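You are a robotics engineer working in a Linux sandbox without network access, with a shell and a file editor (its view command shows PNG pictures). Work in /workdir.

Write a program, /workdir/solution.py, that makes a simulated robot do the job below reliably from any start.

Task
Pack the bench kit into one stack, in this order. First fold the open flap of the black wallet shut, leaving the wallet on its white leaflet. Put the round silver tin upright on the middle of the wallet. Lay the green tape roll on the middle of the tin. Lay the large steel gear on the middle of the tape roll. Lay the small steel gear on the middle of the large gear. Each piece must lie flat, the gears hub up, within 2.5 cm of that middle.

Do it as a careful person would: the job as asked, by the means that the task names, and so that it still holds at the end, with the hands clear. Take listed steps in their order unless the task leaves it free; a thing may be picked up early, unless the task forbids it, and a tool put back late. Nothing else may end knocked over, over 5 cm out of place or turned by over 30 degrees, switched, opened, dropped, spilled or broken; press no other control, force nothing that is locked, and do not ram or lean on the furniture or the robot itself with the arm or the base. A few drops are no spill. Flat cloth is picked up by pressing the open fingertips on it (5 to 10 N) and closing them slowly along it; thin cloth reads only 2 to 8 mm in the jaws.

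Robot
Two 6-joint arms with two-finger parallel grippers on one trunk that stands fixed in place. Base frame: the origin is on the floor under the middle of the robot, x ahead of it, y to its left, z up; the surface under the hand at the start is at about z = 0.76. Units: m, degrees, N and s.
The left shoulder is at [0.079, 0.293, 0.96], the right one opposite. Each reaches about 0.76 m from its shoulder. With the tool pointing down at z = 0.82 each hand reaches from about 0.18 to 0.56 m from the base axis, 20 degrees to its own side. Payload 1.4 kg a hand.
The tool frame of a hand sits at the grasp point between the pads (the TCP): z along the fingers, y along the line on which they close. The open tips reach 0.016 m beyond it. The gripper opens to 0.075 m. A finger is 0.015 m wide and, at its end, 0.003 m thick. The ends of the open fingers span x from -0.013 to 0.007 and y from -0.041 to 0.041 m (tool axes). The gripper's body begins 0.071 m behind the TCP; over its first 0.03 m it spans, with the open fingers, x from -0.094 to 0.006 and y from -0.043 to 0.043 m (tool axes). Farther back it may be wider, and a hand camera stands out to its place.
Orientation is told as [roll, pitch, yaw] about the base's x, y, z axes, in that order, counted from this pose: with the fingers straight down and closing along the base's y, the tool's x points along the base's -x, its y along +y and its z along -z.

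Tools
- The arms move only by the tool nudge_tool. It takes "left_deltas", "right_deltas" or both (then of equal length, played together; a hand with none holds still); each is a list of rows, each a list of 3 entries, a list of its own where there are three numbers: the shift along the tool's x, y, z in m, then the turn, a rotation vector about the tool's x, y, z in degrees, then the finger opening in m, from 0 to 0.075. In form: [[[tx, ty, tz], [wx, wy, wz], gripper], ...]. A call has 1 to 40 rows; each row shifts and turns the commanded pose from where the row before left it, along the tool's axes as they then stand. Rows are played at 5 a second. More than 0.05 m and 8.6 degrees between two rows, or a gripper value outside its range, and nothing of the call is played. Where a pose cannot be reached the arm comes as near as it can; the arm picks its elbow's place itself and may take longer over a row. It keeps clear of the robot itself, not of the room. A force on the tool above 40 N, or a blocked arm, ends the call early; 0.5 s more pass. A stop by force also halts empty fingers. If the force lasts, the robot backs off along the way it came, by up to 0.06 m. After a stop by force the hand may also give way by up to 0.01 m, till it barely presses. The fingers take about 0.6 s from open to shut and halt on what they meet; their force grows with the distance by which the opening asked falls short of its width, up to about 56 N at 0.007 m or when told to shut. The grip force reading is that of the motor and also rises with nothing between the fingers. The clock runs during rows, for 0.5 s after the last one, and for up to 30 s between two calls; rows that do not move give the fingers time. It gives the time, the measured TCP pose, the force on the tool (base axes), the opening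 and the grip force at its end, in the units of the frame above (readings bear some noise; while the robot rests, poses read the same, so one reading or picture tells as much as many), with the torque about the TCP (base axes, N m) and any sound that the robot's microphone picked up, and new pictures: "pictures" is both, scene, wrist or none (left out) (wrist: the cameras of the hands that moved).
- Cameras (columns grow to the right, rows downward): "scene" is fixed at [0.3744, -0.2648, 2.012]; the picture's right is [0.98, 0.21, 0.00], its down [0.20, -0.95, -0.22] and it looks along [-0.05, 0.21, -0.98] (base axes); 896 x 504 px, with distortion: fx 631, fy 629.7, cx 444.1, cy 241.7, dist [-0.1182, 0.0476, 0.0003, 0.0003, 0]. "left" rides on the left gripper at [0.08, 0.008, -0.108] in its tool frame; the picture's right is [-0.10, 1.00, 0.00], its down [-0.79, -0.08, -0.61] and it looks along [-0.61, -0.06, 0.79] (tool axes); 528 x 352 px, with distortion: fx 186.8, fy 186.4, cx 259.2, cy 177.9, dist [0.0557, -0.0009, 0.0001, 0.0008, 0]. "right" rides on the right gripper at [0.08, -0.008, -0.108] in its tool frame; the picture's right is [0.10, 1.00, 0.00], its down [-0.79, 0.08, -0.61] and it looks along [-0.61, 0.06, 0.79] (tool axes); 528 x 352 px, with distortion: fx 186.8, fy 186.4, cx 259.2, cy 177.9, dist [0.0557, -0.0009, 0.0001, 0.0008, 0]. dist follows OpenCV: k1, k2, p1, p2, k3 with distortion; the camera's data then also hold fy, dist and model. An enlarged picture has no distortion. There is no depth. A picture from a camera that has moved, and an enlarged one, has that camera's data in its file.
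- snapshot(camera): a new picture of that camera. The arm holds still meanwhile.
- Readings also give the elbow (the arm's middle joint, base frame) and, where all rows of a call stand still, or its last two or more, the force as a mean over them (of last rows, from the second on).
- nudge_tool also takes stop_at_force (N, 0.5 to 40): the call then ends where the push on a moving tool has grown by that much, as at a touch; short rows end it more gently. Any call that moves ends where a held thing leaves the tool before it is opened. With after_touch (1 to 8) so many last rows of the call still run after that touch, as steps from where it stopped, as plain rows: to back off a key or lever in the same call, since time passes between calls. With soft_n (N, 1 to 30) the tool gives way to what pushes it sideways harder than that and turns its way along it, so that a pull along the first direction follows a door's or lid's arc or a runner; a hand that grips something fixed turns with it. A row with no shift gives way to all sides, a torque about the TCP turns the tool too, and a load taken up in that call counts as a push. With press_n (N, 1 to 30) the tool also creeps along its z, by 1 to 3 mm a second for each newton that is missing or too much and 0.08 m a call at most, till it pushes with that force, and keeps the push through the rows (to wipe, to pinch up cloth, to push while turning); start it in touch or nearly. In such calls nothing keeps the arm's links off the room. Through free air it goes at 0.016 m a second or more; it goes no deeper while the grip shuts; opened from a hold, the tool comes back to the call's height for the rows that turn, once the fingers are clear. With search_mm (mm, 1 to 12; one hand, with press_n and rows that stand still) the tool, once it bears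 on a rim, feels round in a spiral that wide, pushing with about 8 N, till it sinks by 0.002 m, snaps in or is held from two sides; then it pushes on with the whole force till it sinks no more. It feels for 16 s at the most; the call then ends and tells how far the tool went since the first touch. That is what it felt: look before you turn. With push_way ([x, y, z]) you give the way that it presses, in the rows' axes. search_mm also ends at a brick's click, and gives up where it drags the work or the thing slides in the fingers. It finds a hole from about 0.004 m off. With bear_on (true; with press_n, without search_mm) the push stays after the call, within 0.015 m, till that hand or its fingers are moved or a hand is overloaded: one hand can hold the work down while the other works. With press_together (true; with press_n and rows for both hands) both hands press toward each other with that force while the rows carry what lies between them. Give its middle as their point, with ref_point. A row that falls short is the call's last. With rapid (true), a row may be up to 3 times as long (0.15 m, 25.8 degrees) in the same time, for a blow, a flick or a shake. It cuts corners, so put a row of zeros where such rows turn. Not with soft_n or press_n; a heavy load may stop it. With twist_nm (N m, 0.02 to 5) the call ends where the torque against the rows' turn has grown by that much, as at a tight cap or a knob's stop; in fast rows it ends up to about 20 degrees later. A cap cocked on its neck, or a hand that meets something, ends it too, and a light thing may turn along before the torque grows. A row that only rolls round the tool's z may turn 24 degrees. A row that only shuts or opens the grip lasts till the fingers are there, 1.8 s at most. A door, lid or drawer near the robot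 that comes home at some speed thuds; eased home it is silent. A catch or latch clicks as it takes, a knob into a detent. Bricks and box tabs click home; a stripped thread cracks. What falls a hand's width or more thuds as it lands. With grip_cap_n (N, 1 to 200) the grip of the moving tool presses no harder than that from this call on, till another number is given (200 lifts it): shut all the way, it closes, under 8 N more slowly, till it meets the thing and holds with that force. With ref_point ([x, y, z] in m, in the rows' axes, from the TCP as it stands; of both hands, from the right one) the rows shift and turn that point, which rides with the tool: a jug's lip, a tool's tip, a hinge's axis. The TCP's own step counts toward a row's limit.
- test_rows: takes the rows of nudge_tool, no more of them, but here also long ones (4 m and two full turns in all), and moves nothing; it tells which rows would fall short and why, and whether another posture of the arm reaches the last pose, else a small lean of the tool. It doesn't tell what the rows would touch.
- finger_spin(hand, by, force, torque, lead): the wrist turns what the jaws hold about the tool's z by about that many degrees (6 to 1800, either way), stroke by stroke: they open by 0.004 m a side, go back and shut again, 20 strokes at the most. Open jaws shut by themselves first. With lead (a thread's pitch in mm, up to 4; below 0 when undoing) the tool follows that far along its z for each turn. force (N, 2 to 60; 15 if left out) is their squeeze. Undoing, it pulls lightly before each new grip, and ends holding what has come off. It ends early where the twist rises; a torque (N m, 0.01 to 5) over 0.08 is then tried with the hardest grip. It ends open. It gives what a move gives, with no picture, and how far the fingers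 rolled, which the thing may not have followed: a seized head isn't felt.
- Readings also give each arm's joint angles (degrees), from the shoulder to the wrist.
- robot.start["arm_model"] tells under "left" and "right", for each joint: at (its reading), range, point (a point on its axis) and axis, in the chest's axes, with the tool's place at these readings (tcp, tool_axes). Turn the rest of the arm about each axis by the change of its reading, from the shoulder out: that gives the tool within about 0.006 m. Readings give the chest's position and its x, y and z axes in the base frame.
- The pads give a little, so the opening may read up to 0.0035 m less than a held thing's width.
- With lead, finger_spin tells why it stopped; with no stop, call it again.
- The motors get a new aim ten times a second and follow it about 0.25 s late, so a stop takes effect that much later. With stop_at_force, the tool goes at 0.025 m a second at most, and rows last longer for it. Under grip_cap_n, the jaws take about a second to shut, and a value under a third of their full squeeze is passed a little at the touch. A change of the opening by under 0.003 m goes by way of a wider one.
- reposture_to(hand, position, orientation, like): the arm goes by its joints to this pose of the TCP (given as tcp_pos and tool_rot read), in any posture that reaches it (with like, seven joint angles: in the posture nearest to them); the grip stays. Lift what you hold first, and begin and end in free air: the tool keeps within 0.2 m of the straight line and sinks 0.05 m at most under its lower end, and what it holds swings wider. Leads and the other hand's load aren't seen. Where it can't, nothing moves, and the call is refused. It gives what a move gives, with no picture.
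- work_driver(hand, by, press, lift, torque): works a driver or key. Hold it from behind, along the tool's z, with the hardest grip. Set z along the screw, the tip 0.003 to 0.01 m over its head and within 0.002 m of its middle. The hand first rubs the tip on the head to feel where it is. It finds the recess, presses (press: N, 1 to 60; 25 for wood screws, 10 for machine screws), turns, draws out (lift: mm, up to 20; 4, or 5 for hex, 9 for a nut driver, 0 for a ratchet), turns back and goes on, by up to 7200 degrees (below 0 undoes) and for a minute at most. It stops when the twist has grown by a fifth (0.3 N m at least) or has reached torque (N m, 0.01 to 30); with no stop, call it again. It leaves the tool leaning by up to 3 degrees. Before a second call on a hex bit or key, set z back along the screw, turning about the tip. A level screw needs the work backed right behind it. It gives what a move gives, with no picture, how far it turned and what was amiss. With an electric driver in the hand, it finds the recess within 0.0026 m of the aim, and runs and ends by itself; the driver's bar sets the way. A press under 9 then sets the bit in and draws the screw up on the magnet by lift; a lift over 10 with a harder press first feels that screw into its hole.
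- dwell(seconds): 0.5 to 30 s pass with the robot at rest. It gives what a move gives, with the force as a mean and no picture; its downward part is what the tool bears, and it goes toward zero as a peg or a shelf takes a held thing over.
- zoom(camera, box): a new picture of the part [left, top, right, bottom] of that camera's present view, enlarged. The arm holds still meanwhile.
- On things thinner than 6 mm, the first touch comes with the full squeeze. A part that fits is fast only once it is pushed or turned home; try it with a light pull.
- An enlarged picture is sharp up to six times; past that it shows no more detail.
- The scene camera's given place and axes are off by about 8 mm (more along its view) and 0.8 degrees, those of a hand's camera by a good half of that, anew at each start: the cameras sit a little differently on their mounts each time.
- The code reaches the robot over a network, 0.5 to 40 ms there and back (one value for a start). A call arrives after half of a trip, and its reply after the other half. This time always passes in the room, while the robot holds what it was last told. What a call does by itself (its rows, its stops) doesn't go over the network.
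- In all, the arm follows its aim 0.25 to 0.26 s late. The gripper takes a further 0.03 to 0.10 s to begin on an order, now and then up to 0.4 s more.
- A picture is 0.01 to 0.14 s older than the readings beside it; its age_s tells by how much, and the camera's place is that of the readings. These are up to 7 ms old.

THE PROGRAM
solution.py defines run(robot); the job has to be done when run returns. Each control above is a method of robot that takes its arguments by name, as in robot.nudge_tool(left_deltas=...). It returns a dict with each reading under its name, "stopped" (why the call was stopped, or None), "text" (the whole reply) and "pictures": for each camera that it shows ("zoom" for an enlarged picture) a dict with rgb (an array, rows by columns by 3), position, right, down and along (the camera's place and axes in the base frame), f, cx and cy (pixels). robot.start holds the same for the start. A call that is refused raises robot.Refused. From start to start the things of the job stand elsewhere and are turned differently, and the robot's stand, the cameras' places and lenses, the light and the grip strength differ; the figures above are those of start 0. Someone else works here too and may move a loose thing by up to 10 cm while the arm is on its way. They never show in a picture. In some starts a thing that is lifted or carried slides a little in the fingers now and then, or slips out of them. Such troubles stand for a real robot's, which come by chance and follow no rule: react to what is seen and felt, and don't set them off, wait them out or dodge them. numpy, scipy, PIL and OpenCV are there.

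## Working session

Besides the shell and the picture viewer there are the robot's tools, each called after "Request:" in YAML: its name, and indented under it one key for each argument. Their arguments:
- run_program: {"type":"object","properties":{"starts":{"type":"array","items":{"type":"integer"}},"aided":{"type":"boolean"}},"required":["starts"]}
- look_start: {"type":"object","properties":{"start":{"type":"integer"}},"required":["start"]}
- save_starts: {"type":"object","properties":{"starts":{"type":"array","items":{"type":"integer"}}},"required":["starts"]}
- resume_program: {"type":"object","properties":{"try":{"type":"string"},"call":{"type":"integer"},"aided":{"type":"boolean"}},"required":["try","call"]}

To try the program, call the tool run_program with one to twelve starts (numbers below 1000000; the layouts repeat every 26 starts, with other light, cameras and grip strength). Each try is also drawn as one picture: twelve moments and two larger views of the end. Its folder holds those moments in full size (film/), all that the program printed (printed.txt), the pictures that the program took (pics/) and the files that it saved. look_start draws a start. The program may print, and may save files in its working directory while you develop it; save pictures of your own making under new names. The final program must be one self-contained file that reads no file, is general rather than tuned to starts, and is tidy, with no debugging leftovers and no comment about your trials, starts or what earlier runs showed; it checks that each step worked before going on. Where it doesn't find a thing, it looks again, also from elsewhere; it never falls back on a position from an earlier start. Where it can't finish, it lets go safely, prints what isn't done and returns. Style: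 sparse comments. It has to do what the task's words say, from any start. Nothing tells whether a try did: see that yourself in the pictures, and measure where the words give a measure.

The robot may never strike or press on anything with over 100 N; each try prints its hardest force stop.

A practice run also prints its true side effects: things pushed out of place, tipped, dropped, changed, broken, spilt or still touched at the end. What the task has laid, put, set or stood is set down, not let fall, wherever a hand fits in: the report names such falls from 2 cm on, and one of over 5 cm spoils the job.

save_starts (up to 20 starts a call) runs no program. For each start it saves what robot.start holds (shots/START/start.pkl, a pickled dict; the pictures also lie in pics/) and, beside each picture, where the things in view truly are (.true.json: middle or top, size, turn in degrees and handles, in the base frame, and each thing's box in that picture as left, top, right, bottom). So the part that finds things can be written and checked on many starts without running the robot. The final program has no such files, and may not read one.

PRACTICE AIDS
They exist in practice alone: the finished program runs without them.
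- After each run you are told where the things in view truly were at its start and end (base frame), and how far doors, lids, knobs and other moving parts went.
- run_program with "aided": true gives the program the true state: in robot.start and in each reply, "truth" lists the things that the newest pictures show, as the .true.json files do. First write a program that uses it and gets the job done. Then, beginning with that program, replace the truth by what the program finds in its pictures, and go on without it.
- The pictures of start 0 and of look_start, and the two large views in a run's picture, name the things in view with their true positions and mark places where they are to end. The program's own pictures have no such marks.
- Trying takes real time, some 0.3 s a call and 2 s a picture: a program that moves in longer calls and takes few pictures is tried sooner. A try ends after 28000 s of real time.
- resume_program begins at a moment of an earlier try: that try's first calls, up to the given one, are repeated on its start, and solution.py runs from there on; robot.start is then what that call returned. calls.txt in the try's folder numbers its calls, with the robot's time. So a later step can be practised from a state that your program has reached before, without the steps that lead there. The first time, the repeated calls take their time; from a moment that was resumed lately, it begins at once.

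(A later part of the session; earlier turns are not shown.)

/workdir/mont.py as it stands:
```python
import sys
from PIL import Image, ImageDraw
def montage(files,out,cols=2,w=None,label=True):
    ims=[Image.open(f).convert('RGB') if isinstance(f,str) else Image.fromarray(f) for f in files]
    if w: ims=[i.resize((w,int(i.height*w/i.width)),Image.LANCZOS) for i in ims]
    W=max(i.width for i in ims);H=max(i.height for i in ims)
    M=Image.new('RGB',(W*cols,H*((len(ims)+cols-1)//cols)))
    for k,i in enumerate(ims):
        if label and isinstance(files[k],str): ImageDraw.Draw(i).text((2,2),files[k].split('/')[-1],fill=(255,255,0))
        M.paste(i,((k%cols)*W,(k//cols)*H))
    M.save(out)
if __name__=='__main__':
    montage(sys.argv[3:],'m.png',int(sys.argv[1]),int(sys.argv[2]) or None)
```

```bash
cd /workdir && grep -vE "^\s+(move|nudge|lower|stall)" runs/036_start112/log.txt | cut -c1-200 | head -150
```

```text
fingers left 0.99 [2.1 4.7 6. ]
fingers right 0.562 [ 6.8 -0.6 -0.5]
scene wallet 0.848 [ 0.482 -0.153  0.77 ] yaw -82.9 angle 147.4
wallet right 0.8 off [-9.5  1.9  4.4] angle 148.2 skew [-4.  -2.2  0.8]
TAMPERED [-0.035  0.     0.   ]
{'side': 'right', 'turned': 10, 'tilt': 62, 'spin': -90, 'across': 0.022, 'slant': np.float64(0.38), 'gap': 42, 'room': 28, 'low': 33, 'risk': 11.1} (15, 28, 45, 0, 46) 60.0
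wallet left 0.729 off [  7.7 -15.   19.6] angle 148.8 skew [ 1.7  3.3 -2.9]
pinned [ 0.4 -1.7 -1.3] [-6.6  5.1  5.6]
viewpoint 4.29 [-17. -10. 108.] [-0. -0. 40.]
wallet right 0.709 off [-8.  26.2 10.5] angle 151.6 skew [-1.2 -3.6 -3.1]
under [-1.1 -1.4 -2.2] [-2.7 -1.5  4.2]
scene wallet 0.921 [ 0.483 -0.146  0.771] yaw -78.0 angle 36.8
wallet right 0.999 off [-12.3   0.9   5.7] angle 37.6 skew [ 1.2 -0.7  3.2]
         TEXT heard: thud
pressed [ 3.6  1.3 -6. ] [-2.9 -0.9  5.5]
scene wallet 0.983 [ 0.481 -0.139  0.771] yaw -81.6 angle 0.0
wallet right 0.994 off [-11.4   2.    4.4] angle 0.0 skew [ 1.  -0.9  3. ]
drift right [-6.8  7.1  0. ]
dragged [-32.2 -14.    0. ] -1.3
pinned [ 0.3  0.7 -5.1] [-4.8 -3.8  6.7]
scene wallet 0.978 [ 0.476 -0.139  0.771] yaw -77.2 angle 0.0
wallet right 0.994 off [-4.6 -6.2  3.9] angle 0.0 skew [ 1.  -0.8  3.1]
drift right [-7.   6.8  0. ]
dragged [-23.3 -12.6   0. ] -5.8
scene wallet 0.872 [ 0.477 -0.139  0.771] yaw -77.2 angle 0.0
found green tape roll [ 0.362 -0.229  0.753] 0.988
found large gear [ 0.364 -0.136  0.759] 0.702
found small gear [0.35  0.066 0.759] 0.655
found silver tin [0.434 0.138 0.747] 0.904
PLAN silver tin left 0.0 30 30
see silver tin 0.838 off [ 9.3 -0.6  8.5] lean [-1.9 -5.2]
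see silver tin 0.828 off [1.7 0.8 2.7] lean [-1.5 -5.1]
at grip [-0.803 -0.358 -0.495] [-3.5  2.5  0.8]
gripped 70.6
see silver tin 0.822 off [-0.58  -0.972 -0.141] lean [0.814 0.78 ]
wallet left 1.0 off [  3.9 -11.6   8.5] angle 0.0 skew [ 0.2  3.7 -2.2]
drift left [ -3.5 -12.2   0. ]
place 0 miss [  4.1 -16.1 -35. ] tip [-0.9 -4.5]
see silver tin 0.884 off [0.055 0.511 0.056] lean [ 1.3 -2.5]
wallet left 0.957 off [0.171 0.659 0.075] angle 0.0 skew [ 0.2  3.9 -2.4]
place 1 miss [  2.3  -3.  -11.9] tip [-1.4 -1.3]
see silver tin 0.891 off [-0.062 -0.189 -0.067] lean [ 1.2 -2.6]
wallet left 0.96 off [-0.4  1.2 -0.2] angle 0.0 skew [ 0.2  4.  -2.3]
place 2 miss [-4.   4.2 -5. ] tip [-1.4 -1.3]
scene wallet 0.777 [ 0.476 -0.138  0.771] yaw -77.4 angle 0.0
stacked? silver tin 0.802 [0.55  0.503 0.   ]
found green tape roll [ 0.362 -0.229  0.753] 0.989
PLAN green tape roll right 0.0 24 24
see green tape roll 0.956 off [-6.2 -4.6  4.1] lean [0.9 1.1]
see green tape roll 0.959 off [-0.123  0.754  0.284] lean [0.7 1.2]
at grip [-0.26  -0.029 -0.417] [-0.4  0.7  1.7]
gripped 57.6
see green tape roll 0.899 off [ 3.5 -2.5  0.7] lean [ 0.339 -0.103]
see silver tin 0.828 off [-3.8 -3.1  3.8] lean [ 0.767 -0.133]
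drift right [-11.1   2.5   0. ]
place 0 miss [-12.1  -2.8 -44.4] tip [ 0.427 -0.03 ]
see green tape roll 0.937 off [-0.296  0.159 -0.029] lean [0.516 0.546]
see silver tin 0.778 off [1.1 0.3 0.7] lean [ 1.6 -1. ]
place 1 miss [  2.2  -0.3 -16.3] tip [ 1.1 -1.5]
see green tape roll 0.92 off [-0.325 -0.233  0.353] lean [0.2 1.2]
see silver tin 0.777 off [ 0.542 -0.56   0.677] lean [ 2.1 -0.9]
place 2 miss [-2.  -3.1 -2.2] tip [ 1.9 -2.1]
scene wallet 0.775 [ 0.476 -0.138  0.771] yaw -77.4 angle 0.0
stacked? green tape roll 0.961 [ 2.3  3.8 27.7]
      on silver tin 0.715 [-2.   4.6 27.7]
found large gear [ 0.365 -0.136  0.76 ] 0.719
PLAN large gear right -30.0 24 24
see large gear 0.757 off [-4.9  6.1  3.9] lean [1.2 1.3]
see large gear 0.847 off [-0.431  0.174  0.431] lean [1.1 1.6]
at grip [ 0.4 -0.7 -1.1] [-0.2  1.   1.3]
         TEXT stopped in row 1 (right hand): the held thing left the tool; the commanded pose is now the measured one
STOP 325.5 0.0034
FAILED the right arm did not get through (stopped in row 1 (right hand): the held thing left the tool; the commanded pose is now the measured one)
scene wallet 0.774 [ 0.476 -0.138  0.771] yaw -77.4 angle 0.0
stacked? large gear 0.261 [14.7 40.2 46.7]
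stacked? green tape roll 0.959 [ 2.3  3.8 27.7]
      on silver tin 0.72 [-2.1  4.5 27.7]
found large gear [ 0.374 -0.139  0.759] 0.709
PLAN large gear right -15.0 24 24
see large gear 0.763 off [-2.5  1.6  3.8] lean [1.1 1.6]
see large gear 0.846 off [-0.731  0.958  0.603] lean [0.8 1.6]
at grip [-1.2 -0.3 -1.6] [ 1.1 -1.7  0.3]
         TEXT stopped in row 1 (right hand): the held thing left the tool; the commanded pose is now the measured one
STOP 359.7 0.005
FAILED the right arm did not get through (stopped in row 1 (right hand): the held thing left the tool; the commanded pose is now the measured one)
scene wallet 0.777 [ 0.476 -0.138  0.771] yaw -77.4 angle 0.0
stacked? large gear 0.26 [15.  40.  46.7]
stacked? green tape roll 0.958 [ 2.3  3.7 27.7]
      on silver tin 0.73 [-2.   4.4 27.7]
found large gear [ 0.386 -0.143  0.759] 0.694
PLAN large gear right 0.0 24 24
see large gear 0.729 off [-1.  -1.   4.2] lean [0.7 1.5]
see large gear 0.836 off [-0.142 -0.045  0.092] lean [0.5 1.6]
at grip [ 0.2 -1.  -0.2] [-1.4  1.6  4. ]
gripped 0.0
FAILED the large gear is not properly in the fingers
scene wallet 0.775 [ 0.48  -0.138  0.771] yaw -75.1 angle 0.0
stacked? large gear 0.257 [-18.7 -18.3  46.7]
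stacked? green tape roll 0.958 [ 2.1  3.8 27.7]
      on silver tin 0.736 [-2.2  4.6 27.7]
found large gear [ 0.394 -0.148  0.76 ] 0.663
PLAN large gear right 0.0 24 24
see large gear 0.695 off [-0.7 -1.2  3.5] lean [1.2 0.9]
see large gear 0.801 off [-0.9  1.   0.8] lean [0.8 1.1]
at grip [-0.3 -1.1  0. ] [1.  0.1 2.1]
gripped 0.0
FAILED the large gear is not properly in the fingers
scene wallet 0.747 [ 0.488 -0.136  0.771] yaw -70.7 angle 0.0
stacked? large gear 0.247 [34.2 12.2 46.7]
stacked? green tape roll 0.948 [ 1.8  3.8 27.7]
      on silver tin 0.734 [-2.5  4.5 27.7]
found large gear [ 0.402 -0.151  0.759] 0.651
PLAN large gear right -15.0 24 24
see large gear 0.714 off [-2.3  3.6  3.8] lean [1.4 0.7]
see large gear 0.798 off [ 0.414 -0.267  0.092] lean [1.1 1. ]
at grip [-0.713 -0.031 -0.806] [-0.1 -0.2  1.6]
gripped 0.0
FAILED the large gear is not properly in the fingers
scene wallet 0.754 [ 0.495 -0.133  0.771] yaw -66.3 angle 0.0
stacked? large gear 0.272 [-19.9 -18.   46.7]
stacked? green tape roll 0.946 [ 1.3  3.9 27.7]
      on silver tin 0.731 [-2.8  4.5 27.7]
found large gear [ 0.412 -0.154  0.76 ] 0.622
PLAN large gear right -30.0 24 24
see large gear 0.709 off [-3.   6.7  3.2] lean [1.3 0.8]
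see large gear 0.813 off [-0.5  1.2  0.8] lean [1.3 1.1]
at grip [-0.091 -0.602 -0.972] [-2.2 -0.9  2.6]
gripped 0.0
FAILED the large gear is not properly in the fingers
scene wallet 0.757 [ 0.501 -0.131  0.771] yaw -62.5 angle 0.0
stacked? large gear 0.248 [-18.7 -18.7  46.7]
stacked? green tape roll 0.953 [ 1.   3.9 27.7]
      on silver tin 0.731 [-3.   4.4 27.7]
found large gear [ 0.42 -0.16  0.76] 0.667
PLAN large gear right 15.0 30 30
see large gear 0.662 off [ 0.3 -3.4  2.5] lean [1.  1.4]
see large gear 0.781 off [-0.463  0.536  0.062] lean [0.7 1.2]
at grip [-0.105  0.14  -0.116] [0.9 0.1 1.4]
gripped 0.0
FAILED the large gear is not properly in the fingers
Traceback (most recent call last):
  File "/workdir/task.py", line 436, in stack
    Carry(self.eyes, piece, foot, seat, tried[piece]).run()
    ~~~~~~~~~~~~~~~~~~~~~~~~~~~~~~~~~~~~~~~~~~~~~~~~~~~~~^^
  File "/workdir/task.py", line 238, in run
    self.pick()
    ~~~~~~~~~^^
  File "/workdir/task.py", line 299, in pick
    self.check_grip()
    ~~~~~~~~~~~~~~~^^
```

View /workdir/runs/036_start112/film.png

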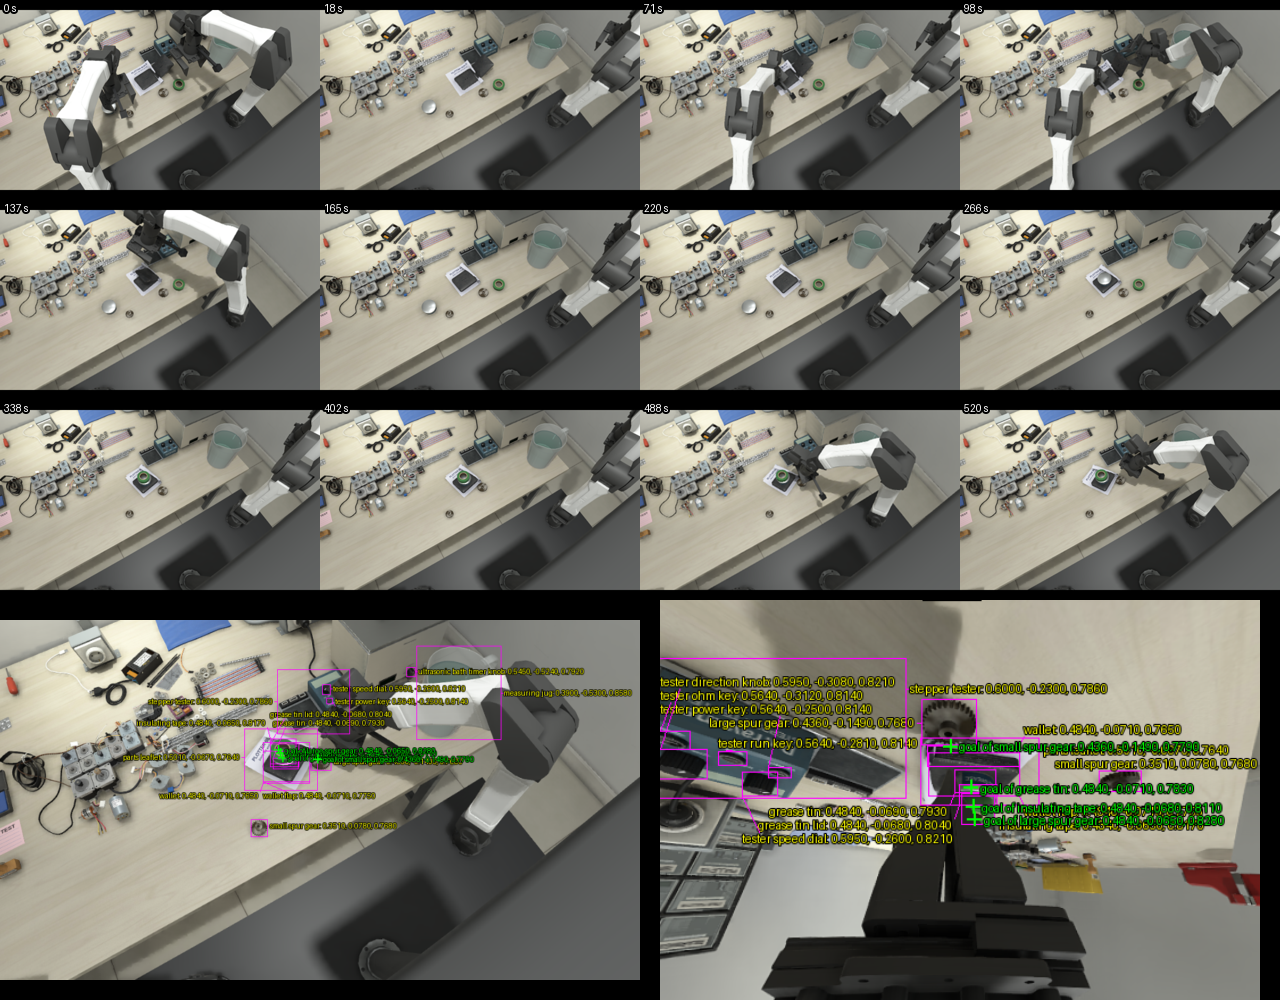

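```bash
cd /workdir && ls runs/036_start112/pics | head -20; grep -h "^fingers" runs/03[0-9]_*/log.txt | sort -k3 -n | head -30; sed -n 48,90p arm.py
```

```text
000_left.json
000_left.png
000_right.json
000_right.png
000_scene.json
000_scene.png
005_left.json
005_left.png
006_zoom.json
006_zoom.png
007_right.json
007_right.png
008_zoom.json
008_zoom.png
009_scene.json
009_scene.png
010_zoom.json
010_zoom.png
017_zoom.json
017_zoom.png
fingers right 0.562 [ 6.8 -0.6 -0.5]
fingers left 0.878 [-4.2  1.7 -1.5]
fingers left 0.959 [ 5.5  2.1 -6.9]
fingers left 0.959 [-2.9 -0.5  1.6]
fingers left 0.97 [-4.1 -2.   2.4]
fingers left 0.972 [-4.  -2.   2.2]
fingers left 0.974 [-0.  -9.5  4.3]
fingers left 0.975 [ 2.3 -3.2 -1.3]
fingers left 0.978 [-1.2  0.7  6.1]
fingers left 0.981 [ 2.3 -1.1  0.1]
fingers left 0.981 [ 3.5 -1.7 -3.1]
fingers left 0.981 [ 8.  -3.2 -6.7]
fingers left 0.983 [-1.4  0.6  6.1]
fingers left 0.983 [-6.2 -4.   5.5]
fingers right 0.984 [-0.2  1.4 -3.7]
fingers right 0.984 [-0.2  1.4 -3.7]
fingers right 0.986 [-0.7 -0.5  2.1]
fingers left 0.987 [ 1.9 -1.7 -5.7]
fingers left 0.987 [-3.5  1.3  5.8]
fingers left 0.987 [-9.3  0.9  0.6]
fingers right 0.987 [ 5.4  0.3 -5.3]
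fingers right 0.989 [ 1.2 -6.7 -1.7]
fingers left 0.99 [2.1 4.7 6. ]
fingers right 0.99 [ 2.4 -5.1 -2.6]
fingers right 0.99 [ 4.   0.7 -0.9]
fingers left 0.991 [ 0.3 -0.8 -4.3]
fingers left 0.991 [ 0.4 -0.9 -4. ]
fingers left 0.991 [ 3.2 -5.1 -4.6]
fingers left 0.991 [ 3.9 -3.7 -0.3]
fingers left 0.991 [1.4 3.2 6.2]
                  box_points([-0.074, -0.029, -0.21], [-0.016, 0.029, -0.1], 0.03),
                  box_points([-0.01, 0, -0.125], [0.06, 0, -0.125])[::4],
                  box_points([0.071, -0.022, -0.138], [0.101, 0.022, -0.108], 0.05)])


def hand_points(width):
    return np.vstack([finger_points(-1, width, 0.008), finger_points(1, width, 0.008), BODY])


HULL = hand_points(OPEN)


class Chain:
    """Kinematics of an arm with a swivel, three parallel joints and a wrist of two crossing ones."""

    def __init__(self, start, side):
        model = start["arm_model"][side]
        chest = Pose(start["chest position"], np.array(start["chest axes"]).T)
        used = [i for i, axis in enumerate(model["axis"]) if np.linalg.norm(axis) > 0.5]
        self.zero = np.radians(model["at"])[used]
        self.low, self.high = np.radians(model["range"])[used].T
        points = chest.apply(np.array(model["point"])[used])
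        axes = unit(np.array(model["axis"])[used] @ chest.axes.T)
        axes[1:4] = pitch = unit(axes[1] - axes[0] * (axes[0] @ axes[1]))
        axes[4] = unit(axes[4] - pitch * (pitch @ axes[4]))
        axes[5] = unit(axes[5] - axes[4] * (axes[4] @ axes[5]))
        points[4:] = points[5] + axes[5] * (axes[5] @ (points[4] - points[5]))
        self.points, self.axes = points - np.outer((points - points[0]) @ pitch, pitch), axes
        tool = chest @ Pose(model["tcp"], np.array(model["tool_axes"]).T)
        self.tool = Pose(tool.pos, Rotation.from_matrix(tool.axes).as_matrix())

    def links(self, q):
        frames = [Pose([0, 0, 0])]
        for axis, point, angle in zip(self.axes, self.points, q - self.zero):
            spin = turn(axis * angle)
            frames.append(frames[-1] @ Pose(point - spin @ point, spin))
        return frames[1:]

    def forward(self, q):
        return self.links(q)[-1] @ self.tool

    def forearm(self, pose):
        """Points along the underside of the forearm and wrist."""
```

```bash
cd /workdir && cat vis.py
```

```text
from contextlib import suppress
from copy import copy
from functools import cached_property
from itertools import chain, product

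import cv2
import numpy as np
from scipy.spatial.transform import Rotation

UP = np.array([0.0, 0.0, 1.0])
TABLE = 0.76


def turn(vector):
    return cv2.Rodrigues(np.asarray(vector, float))[0]


def turn_of(matrix):
    return Rotation.from_matrix(matrix).as_rotvec()


def unit(v):
    return v / np.linalg.norm(v, axis=-1, keepdims=True)


def righting(a, b):
    """The least turn that takes one direction to another."""
    axis = np.cross(a, b)
    return axis * np.arctan2(np.linalg.norm(axis), a @ b) / max(np.linalg.norm(axis), 1e-9)


def blur(image, sigma):
    return cv2.GaussianBlur(image, (0, 0), sigma)


def sample(image, uv):
    uv = np.asarray(uv, np.float32)
    if not uv.size:
        return np.zeros(uv.shape[:-1] + image.shape[2:], image.dtype)
    flat = uv if uv.ndim == 3 else uv[None]
    values = cv2.remap(image, flat[..., 0], flat[..., 1], cv2.INTER_LINEAR)
    return values if uv.ndim == 3 else values[0]


def edge_field(rgb, sigma=0.9):
    """Edge direction at each pixel as a doubled-angle vector, weighted by local contrast."""
    image = blur(np.log(rgb.astype(np.float32) + 24), sigma)
    gx, gy = cv2.Sobel(image, -1, 1, 0, scale=0.125), cv2.Sobel(image, -1, 0, 1, scale=0.125)
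    xx, yy, xy = (blur((a * b).sum(2), sigma) for a, b in ((gx, gx), (gy, gy), (gx, gy)))
    energy = xx + yy
    noise = np.percentile(energy[energy > 0][::7], 25) if energy.any() else 1.0
    level = blur(energy, 3 * sigma) + 0.5 * energy + 8 * noise
    return np.dstack([xx - yy, 2 * xy]) / level[..., None]


def doubled(normal):
    return np.stack([normal[..., 0] ** 2 - normal[..., 1] ** 2, 2 * normal[..., 0] * normal[..., 1]], -1)


class View:
    def __init__(self, picture):
        self.rgb = picture["rgb"]
        self.pos = np.array(picture["position"], float)
        axes = np.array([picture[k] for k in ("right", "down", "along")], float).T
        self.axes = Rotation.from_matrix(axes).as_matrix()
        self.f = np.array([picture["f"], picture.get("fy", picture["f"])], float)
        self.centre = np.array([picture["cx"], picture["cy"]], float)
        self.dist = np.array(picture.get("dist", np.zeros(5)), float)
        self.size = np.array(self.rgb.shape[1::-1])
        self.tint = np.median(self.rgb[::8, ::8].reshape(-1, 3), 0) + 8.0
        self.mask = np.zeros(self.rgb.shape[:2], np.uint8)

    @cached_property
    def edges(self):
        return edge_field(self.rgb)

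    def cover(self, *clouds):
        """Leave out of all fits what lies behind these convex things."""
        for points in clouds:
            cv2.fillConvexPoly(self.mask, cv2.convexHull(self.project(points).round().astype(np.int32)), 1)

    def depth(self, points):
        return (points - self.pos) @ self.axes[:, 2]

    def pixel(self, point):
        """Size of a pixel at that point, in metres."""
        return self.depth(point) / self.f[0]

    def project(self, points):
        local = (points - self.pos) @ self.axes
        z = np.maximum(local[..., 2], 1e-4)
        x, y = np.clip(local[..., 0] / z, -3, 3), np.clip(local[..., 1] / z, -3, 3)
        k1, k2, p1, p2, k3 = self.dist
        r = x * x + y * y
        gain = 1 + r * (k1 + r * (k2 + r * k3))
        u = x * gain + 2 * p1 * x * y + p2 * (r + 2 * x * x)
        v = y * gain + p1 * (r + 2 * y * y) + 2 * p2 * x * y
        return np.stack([u, v], -1) * self.f + self.centre

    def middle(self):
        """The point of the bench in the middle of the picture."""
        ray = self.axes @ [*(self.size / 2 - self.centre) / self.f, 1]
        return self.pos + ray * (TABLE - self.pos[2]) / ray[2]

    def inside(self, uv, margin=2):
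        return np.all((uv > margin) & (uv < self.size - 1 - margin), -1)


class Plan:
    """A picture redrawn on the plane through a centre that faces up, or some other way."""

    def __init__(self, view, centre, half, step, normal=UP):
        self.view, self.step, self.normal, self.level = view, step, normal, centre @ normal
        first = np.array([1.0, 0, 0]) if normal is UP else unit(np.cross(view.axes[:, 1], normal))
        self.basis = np.array([first, np.cross(normal, first)])
        self.origin = self.basis @ centre - half
        grid = np.dstack(np.meshgrid(*(self.origin[:, None] + step * np.arange(int(2 * half / step)))))
        uv = view.project(grid @ self.basis + self.level * normal)
        shrink = step / view.pixel(centre)
        source = blur(view.rgb, 0.4 * shrink) if shrink > 1.5 else view.rgb
        self.rgb, self.valid = sample(source, uv), view.inside(uv, 1)
        self.rgb[~self.valid] = 0
        self.covered = sample(view.mask, uv) > 0

    def edges(self, sigma=0.8):
        inner = cv2.erode(self.valid.astype(np.uint8), np.ones((7, 7), np.uint8))
        return edge_field(self.rgb, sigma) * (inner * ~self.covered)[..., None]

    def scale(self, points):
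        """How much larger things at those points are drawn than they are."""
        return (self.level - self.view.pos @ self.normal) / ((points - self.view.pos) @ self.normal)

    def project(self, points):
        met = self.view.pos + (points - self.view.pos) * self.scale(points)[..., None]
        return (met @ self.basis.T - self.origin) / self.step


def polyline(corners, spacing=0.001):
    """Points along the segments between the corners, with their directions."""
    points, ways = [], []
    for a, b in zip(corners[:-1], corners[1:]):
        a, b = np.array(a, float), np.array(b, float)
        count = max(1, round(np.linalg.norm(b - a) / spacing))
        points.append(a + (b - a) * ((np.arange(count) + 0.5) / count)[:, None])
        ways.append(np.tile(unit(b - a), (count, 1)))
    return np.hstack([np.vstack(points), np.vstack(ways)])


def circle(radius, z, spacing=0.001):
    a = np.linspace(0, 2 * np.pi, int(2 * np.pi * radius / spacing), endpoint=False)
    return np.c_[radius * np.cos(a), radius * np.sin(a), 0 * a + z, -np.sin(a), np.cos(a), 0 * a]


def behind(points, eye, radius, low, high):
    """Which points an upright cylinder about the origin hides from the eye."""
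    ray = eye - points
    a = (ray[:, :2] ** 2).sum(1) + 1e-12
    b = (ray[:, :2] * points[:, :2]).sum(1) / a
    square = b * b - ((points[:, :2] ** 2).sum(1) - radius ** 2) / a
    root = np.sqrt(np.maximum(square, 0))
    rise = np.where(np.abs(ray[:, 2]) < 1e-9, 1e-9, ray[:, 2])
    t0, t1 = (low - points[:, 2]) / rise, (high - points[:, 2]) / rise
    enter = np.maximum.reduce([-b - root, np.minimum(t0, t1), 0 * a])
    leave = np.minimum.reduce([-b + root, np.maximum(t0, t1), 0 * a + 1])
    return (square > 0) & (leave > enter)


class Piece:
    """A round thing: cylinders (radius, low, high), further circles (radius, z) and maybe teeth."""

    def __init__(self, name, solids, rings, teeth=0):
        self.name, self.solids, self.teeth = name, solids, teeth
        self.radius, self.height = max(s[0] for s in solids), solids[-1][2]
        self.face = max(s[2] for s in solids if s[0] == self.radius)
        lines = [circle(r, z) for r, z in rings]
        self.walls = solids
        self.hulls = [np.vstack([circle(r + 0.0005, z, 0.004)[:, :3] for z in (low - 0.0005, high + 0.0005)])
                      for r, low, high in solids]
        if teeth:
            tip, root = self.radius, self.radius - 0.0027
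            self.solids, self.walls = [(root, 0, self.face)] + solids[1:], solids[1:]
            angle = 2 * np.pi / teeth * (np.arange(teeth)[:, None] + [-0.29, -0.13, 0.13, 0.29]).ravel()
            radius = np.tile([root, tip, tip, root], teeth)
            corners = np.c_[radius * np.cos(angle), radius * np.sin(angle), 0 * angle]
            ring = np.vstack([corners, corners[:1]])
            lines.append(polyline(ring + self.face * UP, 0.0014))
            self.skirt = np.vstack([polyline([c, c + self.face * UP], 0.003) for c in corners[radius == tip]]
                                   + [polyline(corners[i + 1:i + 3]) for i in range(0, len(corners), 4)])
        self.lines = np.vstack(lines)

    def outline(self, eye):
        """The edges that show from the eye, as rows of point and direction in the piece's frame."""
        lines = [self.lines]
        away, bearing = np.hypot(*eye[:2]), np.arctan2(eye[1], eye[0])
        for radius, low, high in self.walls:
            if away > max(1.5 * radius, 0.3 * abs(eye[2])):
                for a in bearing + np.arccos(radius / away) * np.array([-1, 1]):
                    foot = radius * np.array([np.cos(a), np.sin(a), 0])
                    lines.append(polyline([foot + low * UP, foot + high * UP]))
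        if self.teeth:
            facing = (unit(self.skirt[:, :2]) * unit(eye - self.skirt[:, :3])[:, :2]).sum(1)
            lines.append(self.skirt[facing > 0.25])
        lines = np.vstack(lines)
        hidden = [behind(lines[:, :3], eye, r - 0.0003, low + 0.0003, high - 0.0003) for r, low, high in self.solids]
        return lines[~np.any(hidden, 0)]


def gear(name, radius, teeth):
    return Piece(name, [(radius, 0, 0.008), (0.009, 0.008, 0.016)],
                 [(0.009, 0.016), (0.004, 0.016), (0.009, 0.008)], teeth)


TIN = Piece("silver tin", [(0.0345, 0, 0.02), (0.036, 0.02, 0.0277)],
            [(0.0343, 0), (0.0345, 0.0025), (0.036, 0.02), (0.0358, 0.0277)])
TAPE = Piece("green tape roll", [(0.031, 0, 0.019)],
             [(0.031, 0), (0.031, 0.019), (0.0203, 0.019), (0.0173, 0.019)])
LARGE = gear("large gear", 0.026, 32)
SMALL = gear("small gear", 0.02, 24)
PIECES = (TIN, TAPE, LARGE, SMALL)


class Pose:
    def __init__(self, pos, axes=np.eye(3), score=0.0):
        self.pos, self.axes, self.score = np.array(pos, float), np.array(axes, float), score

    def apply(self, points):
        return points @ self.axes.T + self.pos

    def local(self, points):
        return (points - self.pos) @ self.axes

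    def __matmul__(self, other):
        return Pose(self.apply(other.pos), self.axes @ other.axes, other.score)

    def inverse(self):
        return Pose(-self.pos @ self.axes, self.axes.T)


def drawn(shape, pose, view, canvas):
    """A shape's edges as points in space, places on the canvas and normals there."""
    lines = shape.outline(pose.local(view.pos))
    points = pose.apply(lines[:, :3])
    uv = canvas.project(points)
    along = canvas.project(points + 1e-4 * lines[:, 3:] @ pose.axes.T) - uv
    length = np.linalg.norm(along, axis=1)
    keep = length > 0.2 * length.sum() / max(len(length), 1)
    if canvas is view:
        keep &= sample(view.mask, uv) == 0
    normal = along[keep, ::-1] * [-1, 1] / length[keep, None]
    return points[keep], uv[keep], normal


def edge_score(shape, pose, view):
    _, uv, normal = drawn(shape, pose, view, view)
    keep = view.inside(uv)
    if keep.sum() < 30:
        return 0.0
    steps = np.linspace(-1, 1, 3)[None, :, None] * max(0.7, 0.00025 / view.pixel(pose.pos))
    field = sample(view.edges, uv[keep, None] + steps * normal[keep, None])
    match = (field * doubled(normal[keep])[:, None]).sum(2).max(1)
    return float(np.clip(match, 0, 0.7).mean() / 0.7 * min(1, keep.mean() / 0.7))


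def refine(shape, pose, view, prior, spread, reaches=(2.0, 1.5, 1.0, 0.7, 0.5, 0.4, 0.4)):
    """Pull a pose onto the picture's edges; prior and spread (m and rad) hold what they leave free.

    A seventh spread lets the shape's hinge bend as well.
    """
    pose, hinged = Pose(pose.pos, pose.axes), len(spread) > 6
    for reach in reaches:
        points, uv, normal = drawn(shape, pose, view, view)
        keep = view.inside(uv)
        if keep.sum() < 30:
            return Pose(pose.pos, pose.axes)
        points, uv, normal = points[keep], uv[keep], normal[keep]
        pixel = view.pixel(pose.pos)
        span = max(1.2, reach * 0.001 / pixel)
        steps = np.linspace(-2 * span, 2 * span, 25)
        field = sample(view.edges, uv[:, None] + steps[None, :, None] * normal[:, None])
        match = np.maximum((field * doubled(normal)[:, None]).sum(2), 0)
        peak = (match[:, 1:-1] >= match[:, :-2]) & (match[:, 1:-1] > match[:, 2:])
        merit = peak * match[:, 1:-1] * np.exp(-0.5 * (steps[1:-1] / span) ** 2)
        index, rows = merit.argmax(1) + 1, np.arange(len(uv))
        a, b, c = (match[rows, index + k] for k in (-1, 0, 1))
        gap = steps[index] + (steps[1] - steps[0]) * np.clip((a - c) / (2 * (a - 2 * b + c) - 1e-9), -1, 1)
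        weight = np.minimum(b, 0.7) ** 2 * (merit.max(1) > 0.05)
        pull = np.stack([((view.project(points + 1e-5 * e) - uv) * normal).sum(1) / 1e-5 for e in np.eye(3)], 1)
        slope = np.hstack([pull, np.cross(points - pose.pos, pull)])
        off = np.r_[pose.pos - prior.pos, turn_of(pose.axes @ prior.axes.T)]
        if hinged:
            slope, off = np.c_[slope, slope[:, 3:] @ pose.axes[:, 1] * shape.swings(pose.local(points))], np.r_[off, 0]
        step, stiffness = np.zeros(len(spread)), np.diag(1 / np.square(spread))
        for _ in range(3):
            if hinged and step[6] < -np.radians(shape.angle):
                stiffness[6, 6], off[6] = 1e10, np.radians(shape.angle)
            w = weight / (1 + ((gap - slope @ step) / (0.5 * span)) ** 2) / (1.5 * span) ** 2
            step = np.linalg.solve(slope.T * w @ slope + stiffness, slope.T @ (w * gap) - stiffness @ off)
        pose = Pose(pose.pos + step[:3], turn(step[3:6]) @ pose.axes)
        if hinged:
            shape.bend(np.degrees(step[6]))
    pose.score = edge_score(shape, pose, view)
    return pose


def match_map(shape, pose, plan, field):
    """How well the shape's edges fit at every shift in a plan, and the shift of its first cell."""
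    _, uv, normal = drawn(shape, pose, plan.view, plan)
    if len(uv) < 30 or np.ptp(uv, axis=0).max() > 2 * len(field):
        return np.zeros(field.shape[:2], np.float32), np.zeros(2)
    low = np.floor(uv.min(0))
    cell = np.round(uv - low).astype(int)
    stencil = np.zeros((*(cell.max(0)[::-1] + 1), 2), np.float32)
    np.add.at(stencil, (cell[:, 1], cell[:, 0]), doubled(normal) / len(uv))
    half = np.array(stencil.shape[1::-1]) // 2
    fit = sum(cv2.filter2D(field[..., k], -1, stencil[..., k], borderType=cv2.BORDER_CONSTANT) for k in (0, 1))
    return fit, -(low + half) * plan.step


def peaks(fit, count, gap):
    top = (fit == cv2.dilate(fit, np.ones((2 * gap + 1,) * 2, np.uint8))) & (fit > 0)
    rows, columns = np.nonzero(top)
    order = np.argsort(-fit[rows, columns])[:count]
    return [(fit[rows[i], columns[i]], np.array([columns[i], rows[i]])) for i in order]


def matches(shape, pose, plan, field, within, count, gap):
    """The best shifts of a pose within some distance, as pairs of fit and shifted pose."""
    fit, first = match_map(shape, pose, plan, field)
    x, y = (first[:, None] + np.arange(len(fit)) * plan.step) / plan.scale(pose.pos)
    fit[np.hypot(x, y[:, None]) > within] = 0
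    return [(value, Pose(pose.pos + [x[i], y[j]] @ plan.basis, pose.axes)) for value, (i, j) in peaks(fit, count, gap)]


def locate(piece, view, guess, within, lean=0.0, rise=0.0, keep=6):
    """Best pose of a piece within some distance of a guess whose lean and height are that unsure."""
    centre = guess.apply(piece.face * UP)
    sight = unit(centre - view.pos)
    level = within > 1.5 * rise and sight[2] < -0.35
    step = 0.0004 if piece.teeth and view.depth(centre) > 0.6 else 0.0007
    plan = Plan(view, centre, within + piece.radius + 0.012, step, UP if level else -sight)
    field = blur(plan.edges(), 0.8)
    across = unit(np.cross(UP, sight))
    rings = 0 if lean < 0.025 else int(np.ceil(lean / 0.12))
    leans = [np.array([a, b]) * lean / (rings + 0.4) for a, b in product(range(-rings, rings + 1), repeat=2)
             if a * a + b * b <= rings * rings + 1 and (b == 0 or lean > 0.1)]
    span = rise if level else within
    found = []
    for depth in np.linspace(-span, span, 1 + 2 * round(span / 0.006)) if span > 0.003 else (0,):
        middle = centre + sight * depth / (sight @ plan.normal)
        for (a, b), phase in product(leans, np.arange(4) / 4 / piece.teeth if piece.teeth else (0,)):
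            axes = turn(a * across + b * np.cross(across, UP)) @ guess.axes @ turn(2 * np.pi * phase * UP)
            pose = Pose(middle - axes[:, 2] * piece.face, axes)
            found += matches(piece, pose, plan, field, 1.2 * within, 2, 4)
    found.sort(key=lambda item: -item[0])
    spread = [0.05, 0.05, max(rise, 0.0003), max(lean, 0.002), max(lean, 0.002), 1.0]
    short, long = (1.0, 0.8, 0.7, 0.6, 0.5, 0.4, 0.4), (3.0, 2.0, 1.5, 1.2, 1.0, 0.7, 0.5, 0.4, 0.4)
    schedules = [short] if piece.teeth else [short, long]
    fits = [refine(piece, pose, view, guess, spread, reaches) for _, pose in found[:keep] for reaches in schedules]
    if piece.teeth:
        for best in sorted(fits, key=lambda pose: -pose.score)[:2]:
            spun = [best @ Pose([0, 0, 0], turn(k * np.pi / 2 / piece.teeth * UP)) for k in range(4)]
            fits += [refine(piece, pose, view, guess, spread, short) for pose in spun]
    return max(fits, key=lambda pose: pose.score, default=Pose(guess.pos, guess.axes))


FINGER = np.array([[-28, 0, -16], [-4.2, 0, 16], [6.5, 0.3, 15.3], [7, 2.5, 15.3], [7, 6.4, -9], [7, 14.7, -30]]) / 1000


class Fingers:
    """Both fingers' outline as a hand camera sees it, in the tool frame."""

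    def __init__(self, width):
        edge = FINGER + [0, width / 2, 0]
        self.lines = np.vstack([polyline(edge * [1, side, 1], 0.0007) for side in (-1, 1)])

    def outline(self, eye):
        return self.lines


def locate_fingers(view, hand, width):
    shape = Fingers(width)
    field = blur(view.edges, max(1.0, 0.0006 / view.pixel(hand.pos)))
    grid = np.arange(-0.011, 0.0111, 0.001)
    shifts = np.array([[a, b, 0] for a in grid for b in grid]) @ view.axes.T
    found = []
    for depth in np.arange(-0.009, 0.0091, 0.003):
        pose = Pose(hand.pos + depth * view.axes[:, 2], hand.axes)
        points, _, normal = drawn(shape, pose, view, view)
        fit = (sample(field, view.project(points + shifts[:, None])) * doubled(normal)).sum(2).mean(1)
        found.append((fit.max(), Pose(pose.pos + shifts[fit.argmax()], pose.axes)))
    found.sort(key=lambda item: -item[0])
    spread = [0.004] * 3 + [0.005] * 3
    fits = [refine(shape, pose, view, hand, spread, (1.0, 0.7, 0.5, 0.4, 0.4)) for _, pose in found[:3]]
    return max(fits, key=lambda pose: pose.score)
```

```bash
cd /workdir && python3 mont.py 2 660 runs/036_start112/pics/006_zoom.png runs/036_start112/pics/008_zoom.png runs/036_start112/pics/005_left.png runs/036_start112/pics/007_right.png; cat t_fing2.py | head -40; cat runs/036_start112/pics/008_zoom.json; cat runs/036_start112/calls.txt | head -12 | cut -c1-250
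```

```text
import pickle,vis
from vis import *
from lib0 import rot,start
from t_fit import draw
from mont import montage
np.set_printoptions(precision=2,suppress=True)
S=[]
for s in range(40):
    r=start(s)
    for side in('left','right'):
        v=View(r['pictures'][side]);H=Pose(r[side+'_tcp_pos'],rot(r[side+'_tool_rot']))
        S.append([v,H,locate_fingers(v,H,.075)])
def stats():
    d=np.array([H.local(p.pos) for v,H,p in S])*1e3;sc=np.array([p.score for v,H,p in S]);ok=sc>np.percentile(sc,20)
    print('mean',d[ok].mean(0),'sd',d[ok].std(0),'score',np.percentile(sc,[0,10,50,90])); return d[ok].mean(0)/1e3
stats()
def total(keep=False):
    sh=Fingers(.075);t=0
    for e in S[::1 if keep else 2]:
        p=refine(sh,e[2],e[0],e[1],[.004]*3+[.005]*3,(.5,.4))
        if keep:e[2]=p
        # smooth score
        _,uv,n=drawn(sh,p,e[0],e[0]); t+=(sample(e[0].edges,uv)*doubled(n)).sum(1).mean()
    return t
for it in range(3):
    for (i,k) in [(0,0),(1,0),(2,2),(3,1),(4,1),(4,2),(5,1)]:
        ds=np.array([-2,-1,-.5,0,.5,1,2])*1e-3*(1 if it==0 else .5)*(2 if (i,k) in[(0,0),(4,2)] else 1);x=vis.FINGER[i,k];s=[]
        for d in ds:
            vis.FINGER[i,k]=x+d
            if (i,k)==(2,2): vis.FINGER[3,2]=x+d
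            s.append(total())
        vis.FINGER[i,k]=x+ds[np.argmax(s)]
        if (i,k)==(2,2): vis.FINGER[3,2]=vis.FINGER[2,2]
        total(True)
    print((vis.FINGER*1e3).round(2).tolist());stats()
{"position": [0.1303, -0.5135, 1.0849], "right": [0.9029, 0.4282, -0.038], "down": [0.2517, -0.4551, 0.8541], "along": [0.3484, -0.7807, -0.5187], "f": 427.2, "cx": 266.9, "cy": 183.4, "age_s": 0.038}1 5.2 s nudge_tool
2 11.7 s nudge_tool
3 11.8 s snapshot
4 11.8 s zoom
5 11.9 s snapshot
6 12.0 s zoom
7 12.2 s snapshot
8 18.4 s zoom
9 19.7 s reposture_to
10 24.5 s nudge_tool
11 25.4 s nudge_tool
12 26.7 s nudge_tool
```

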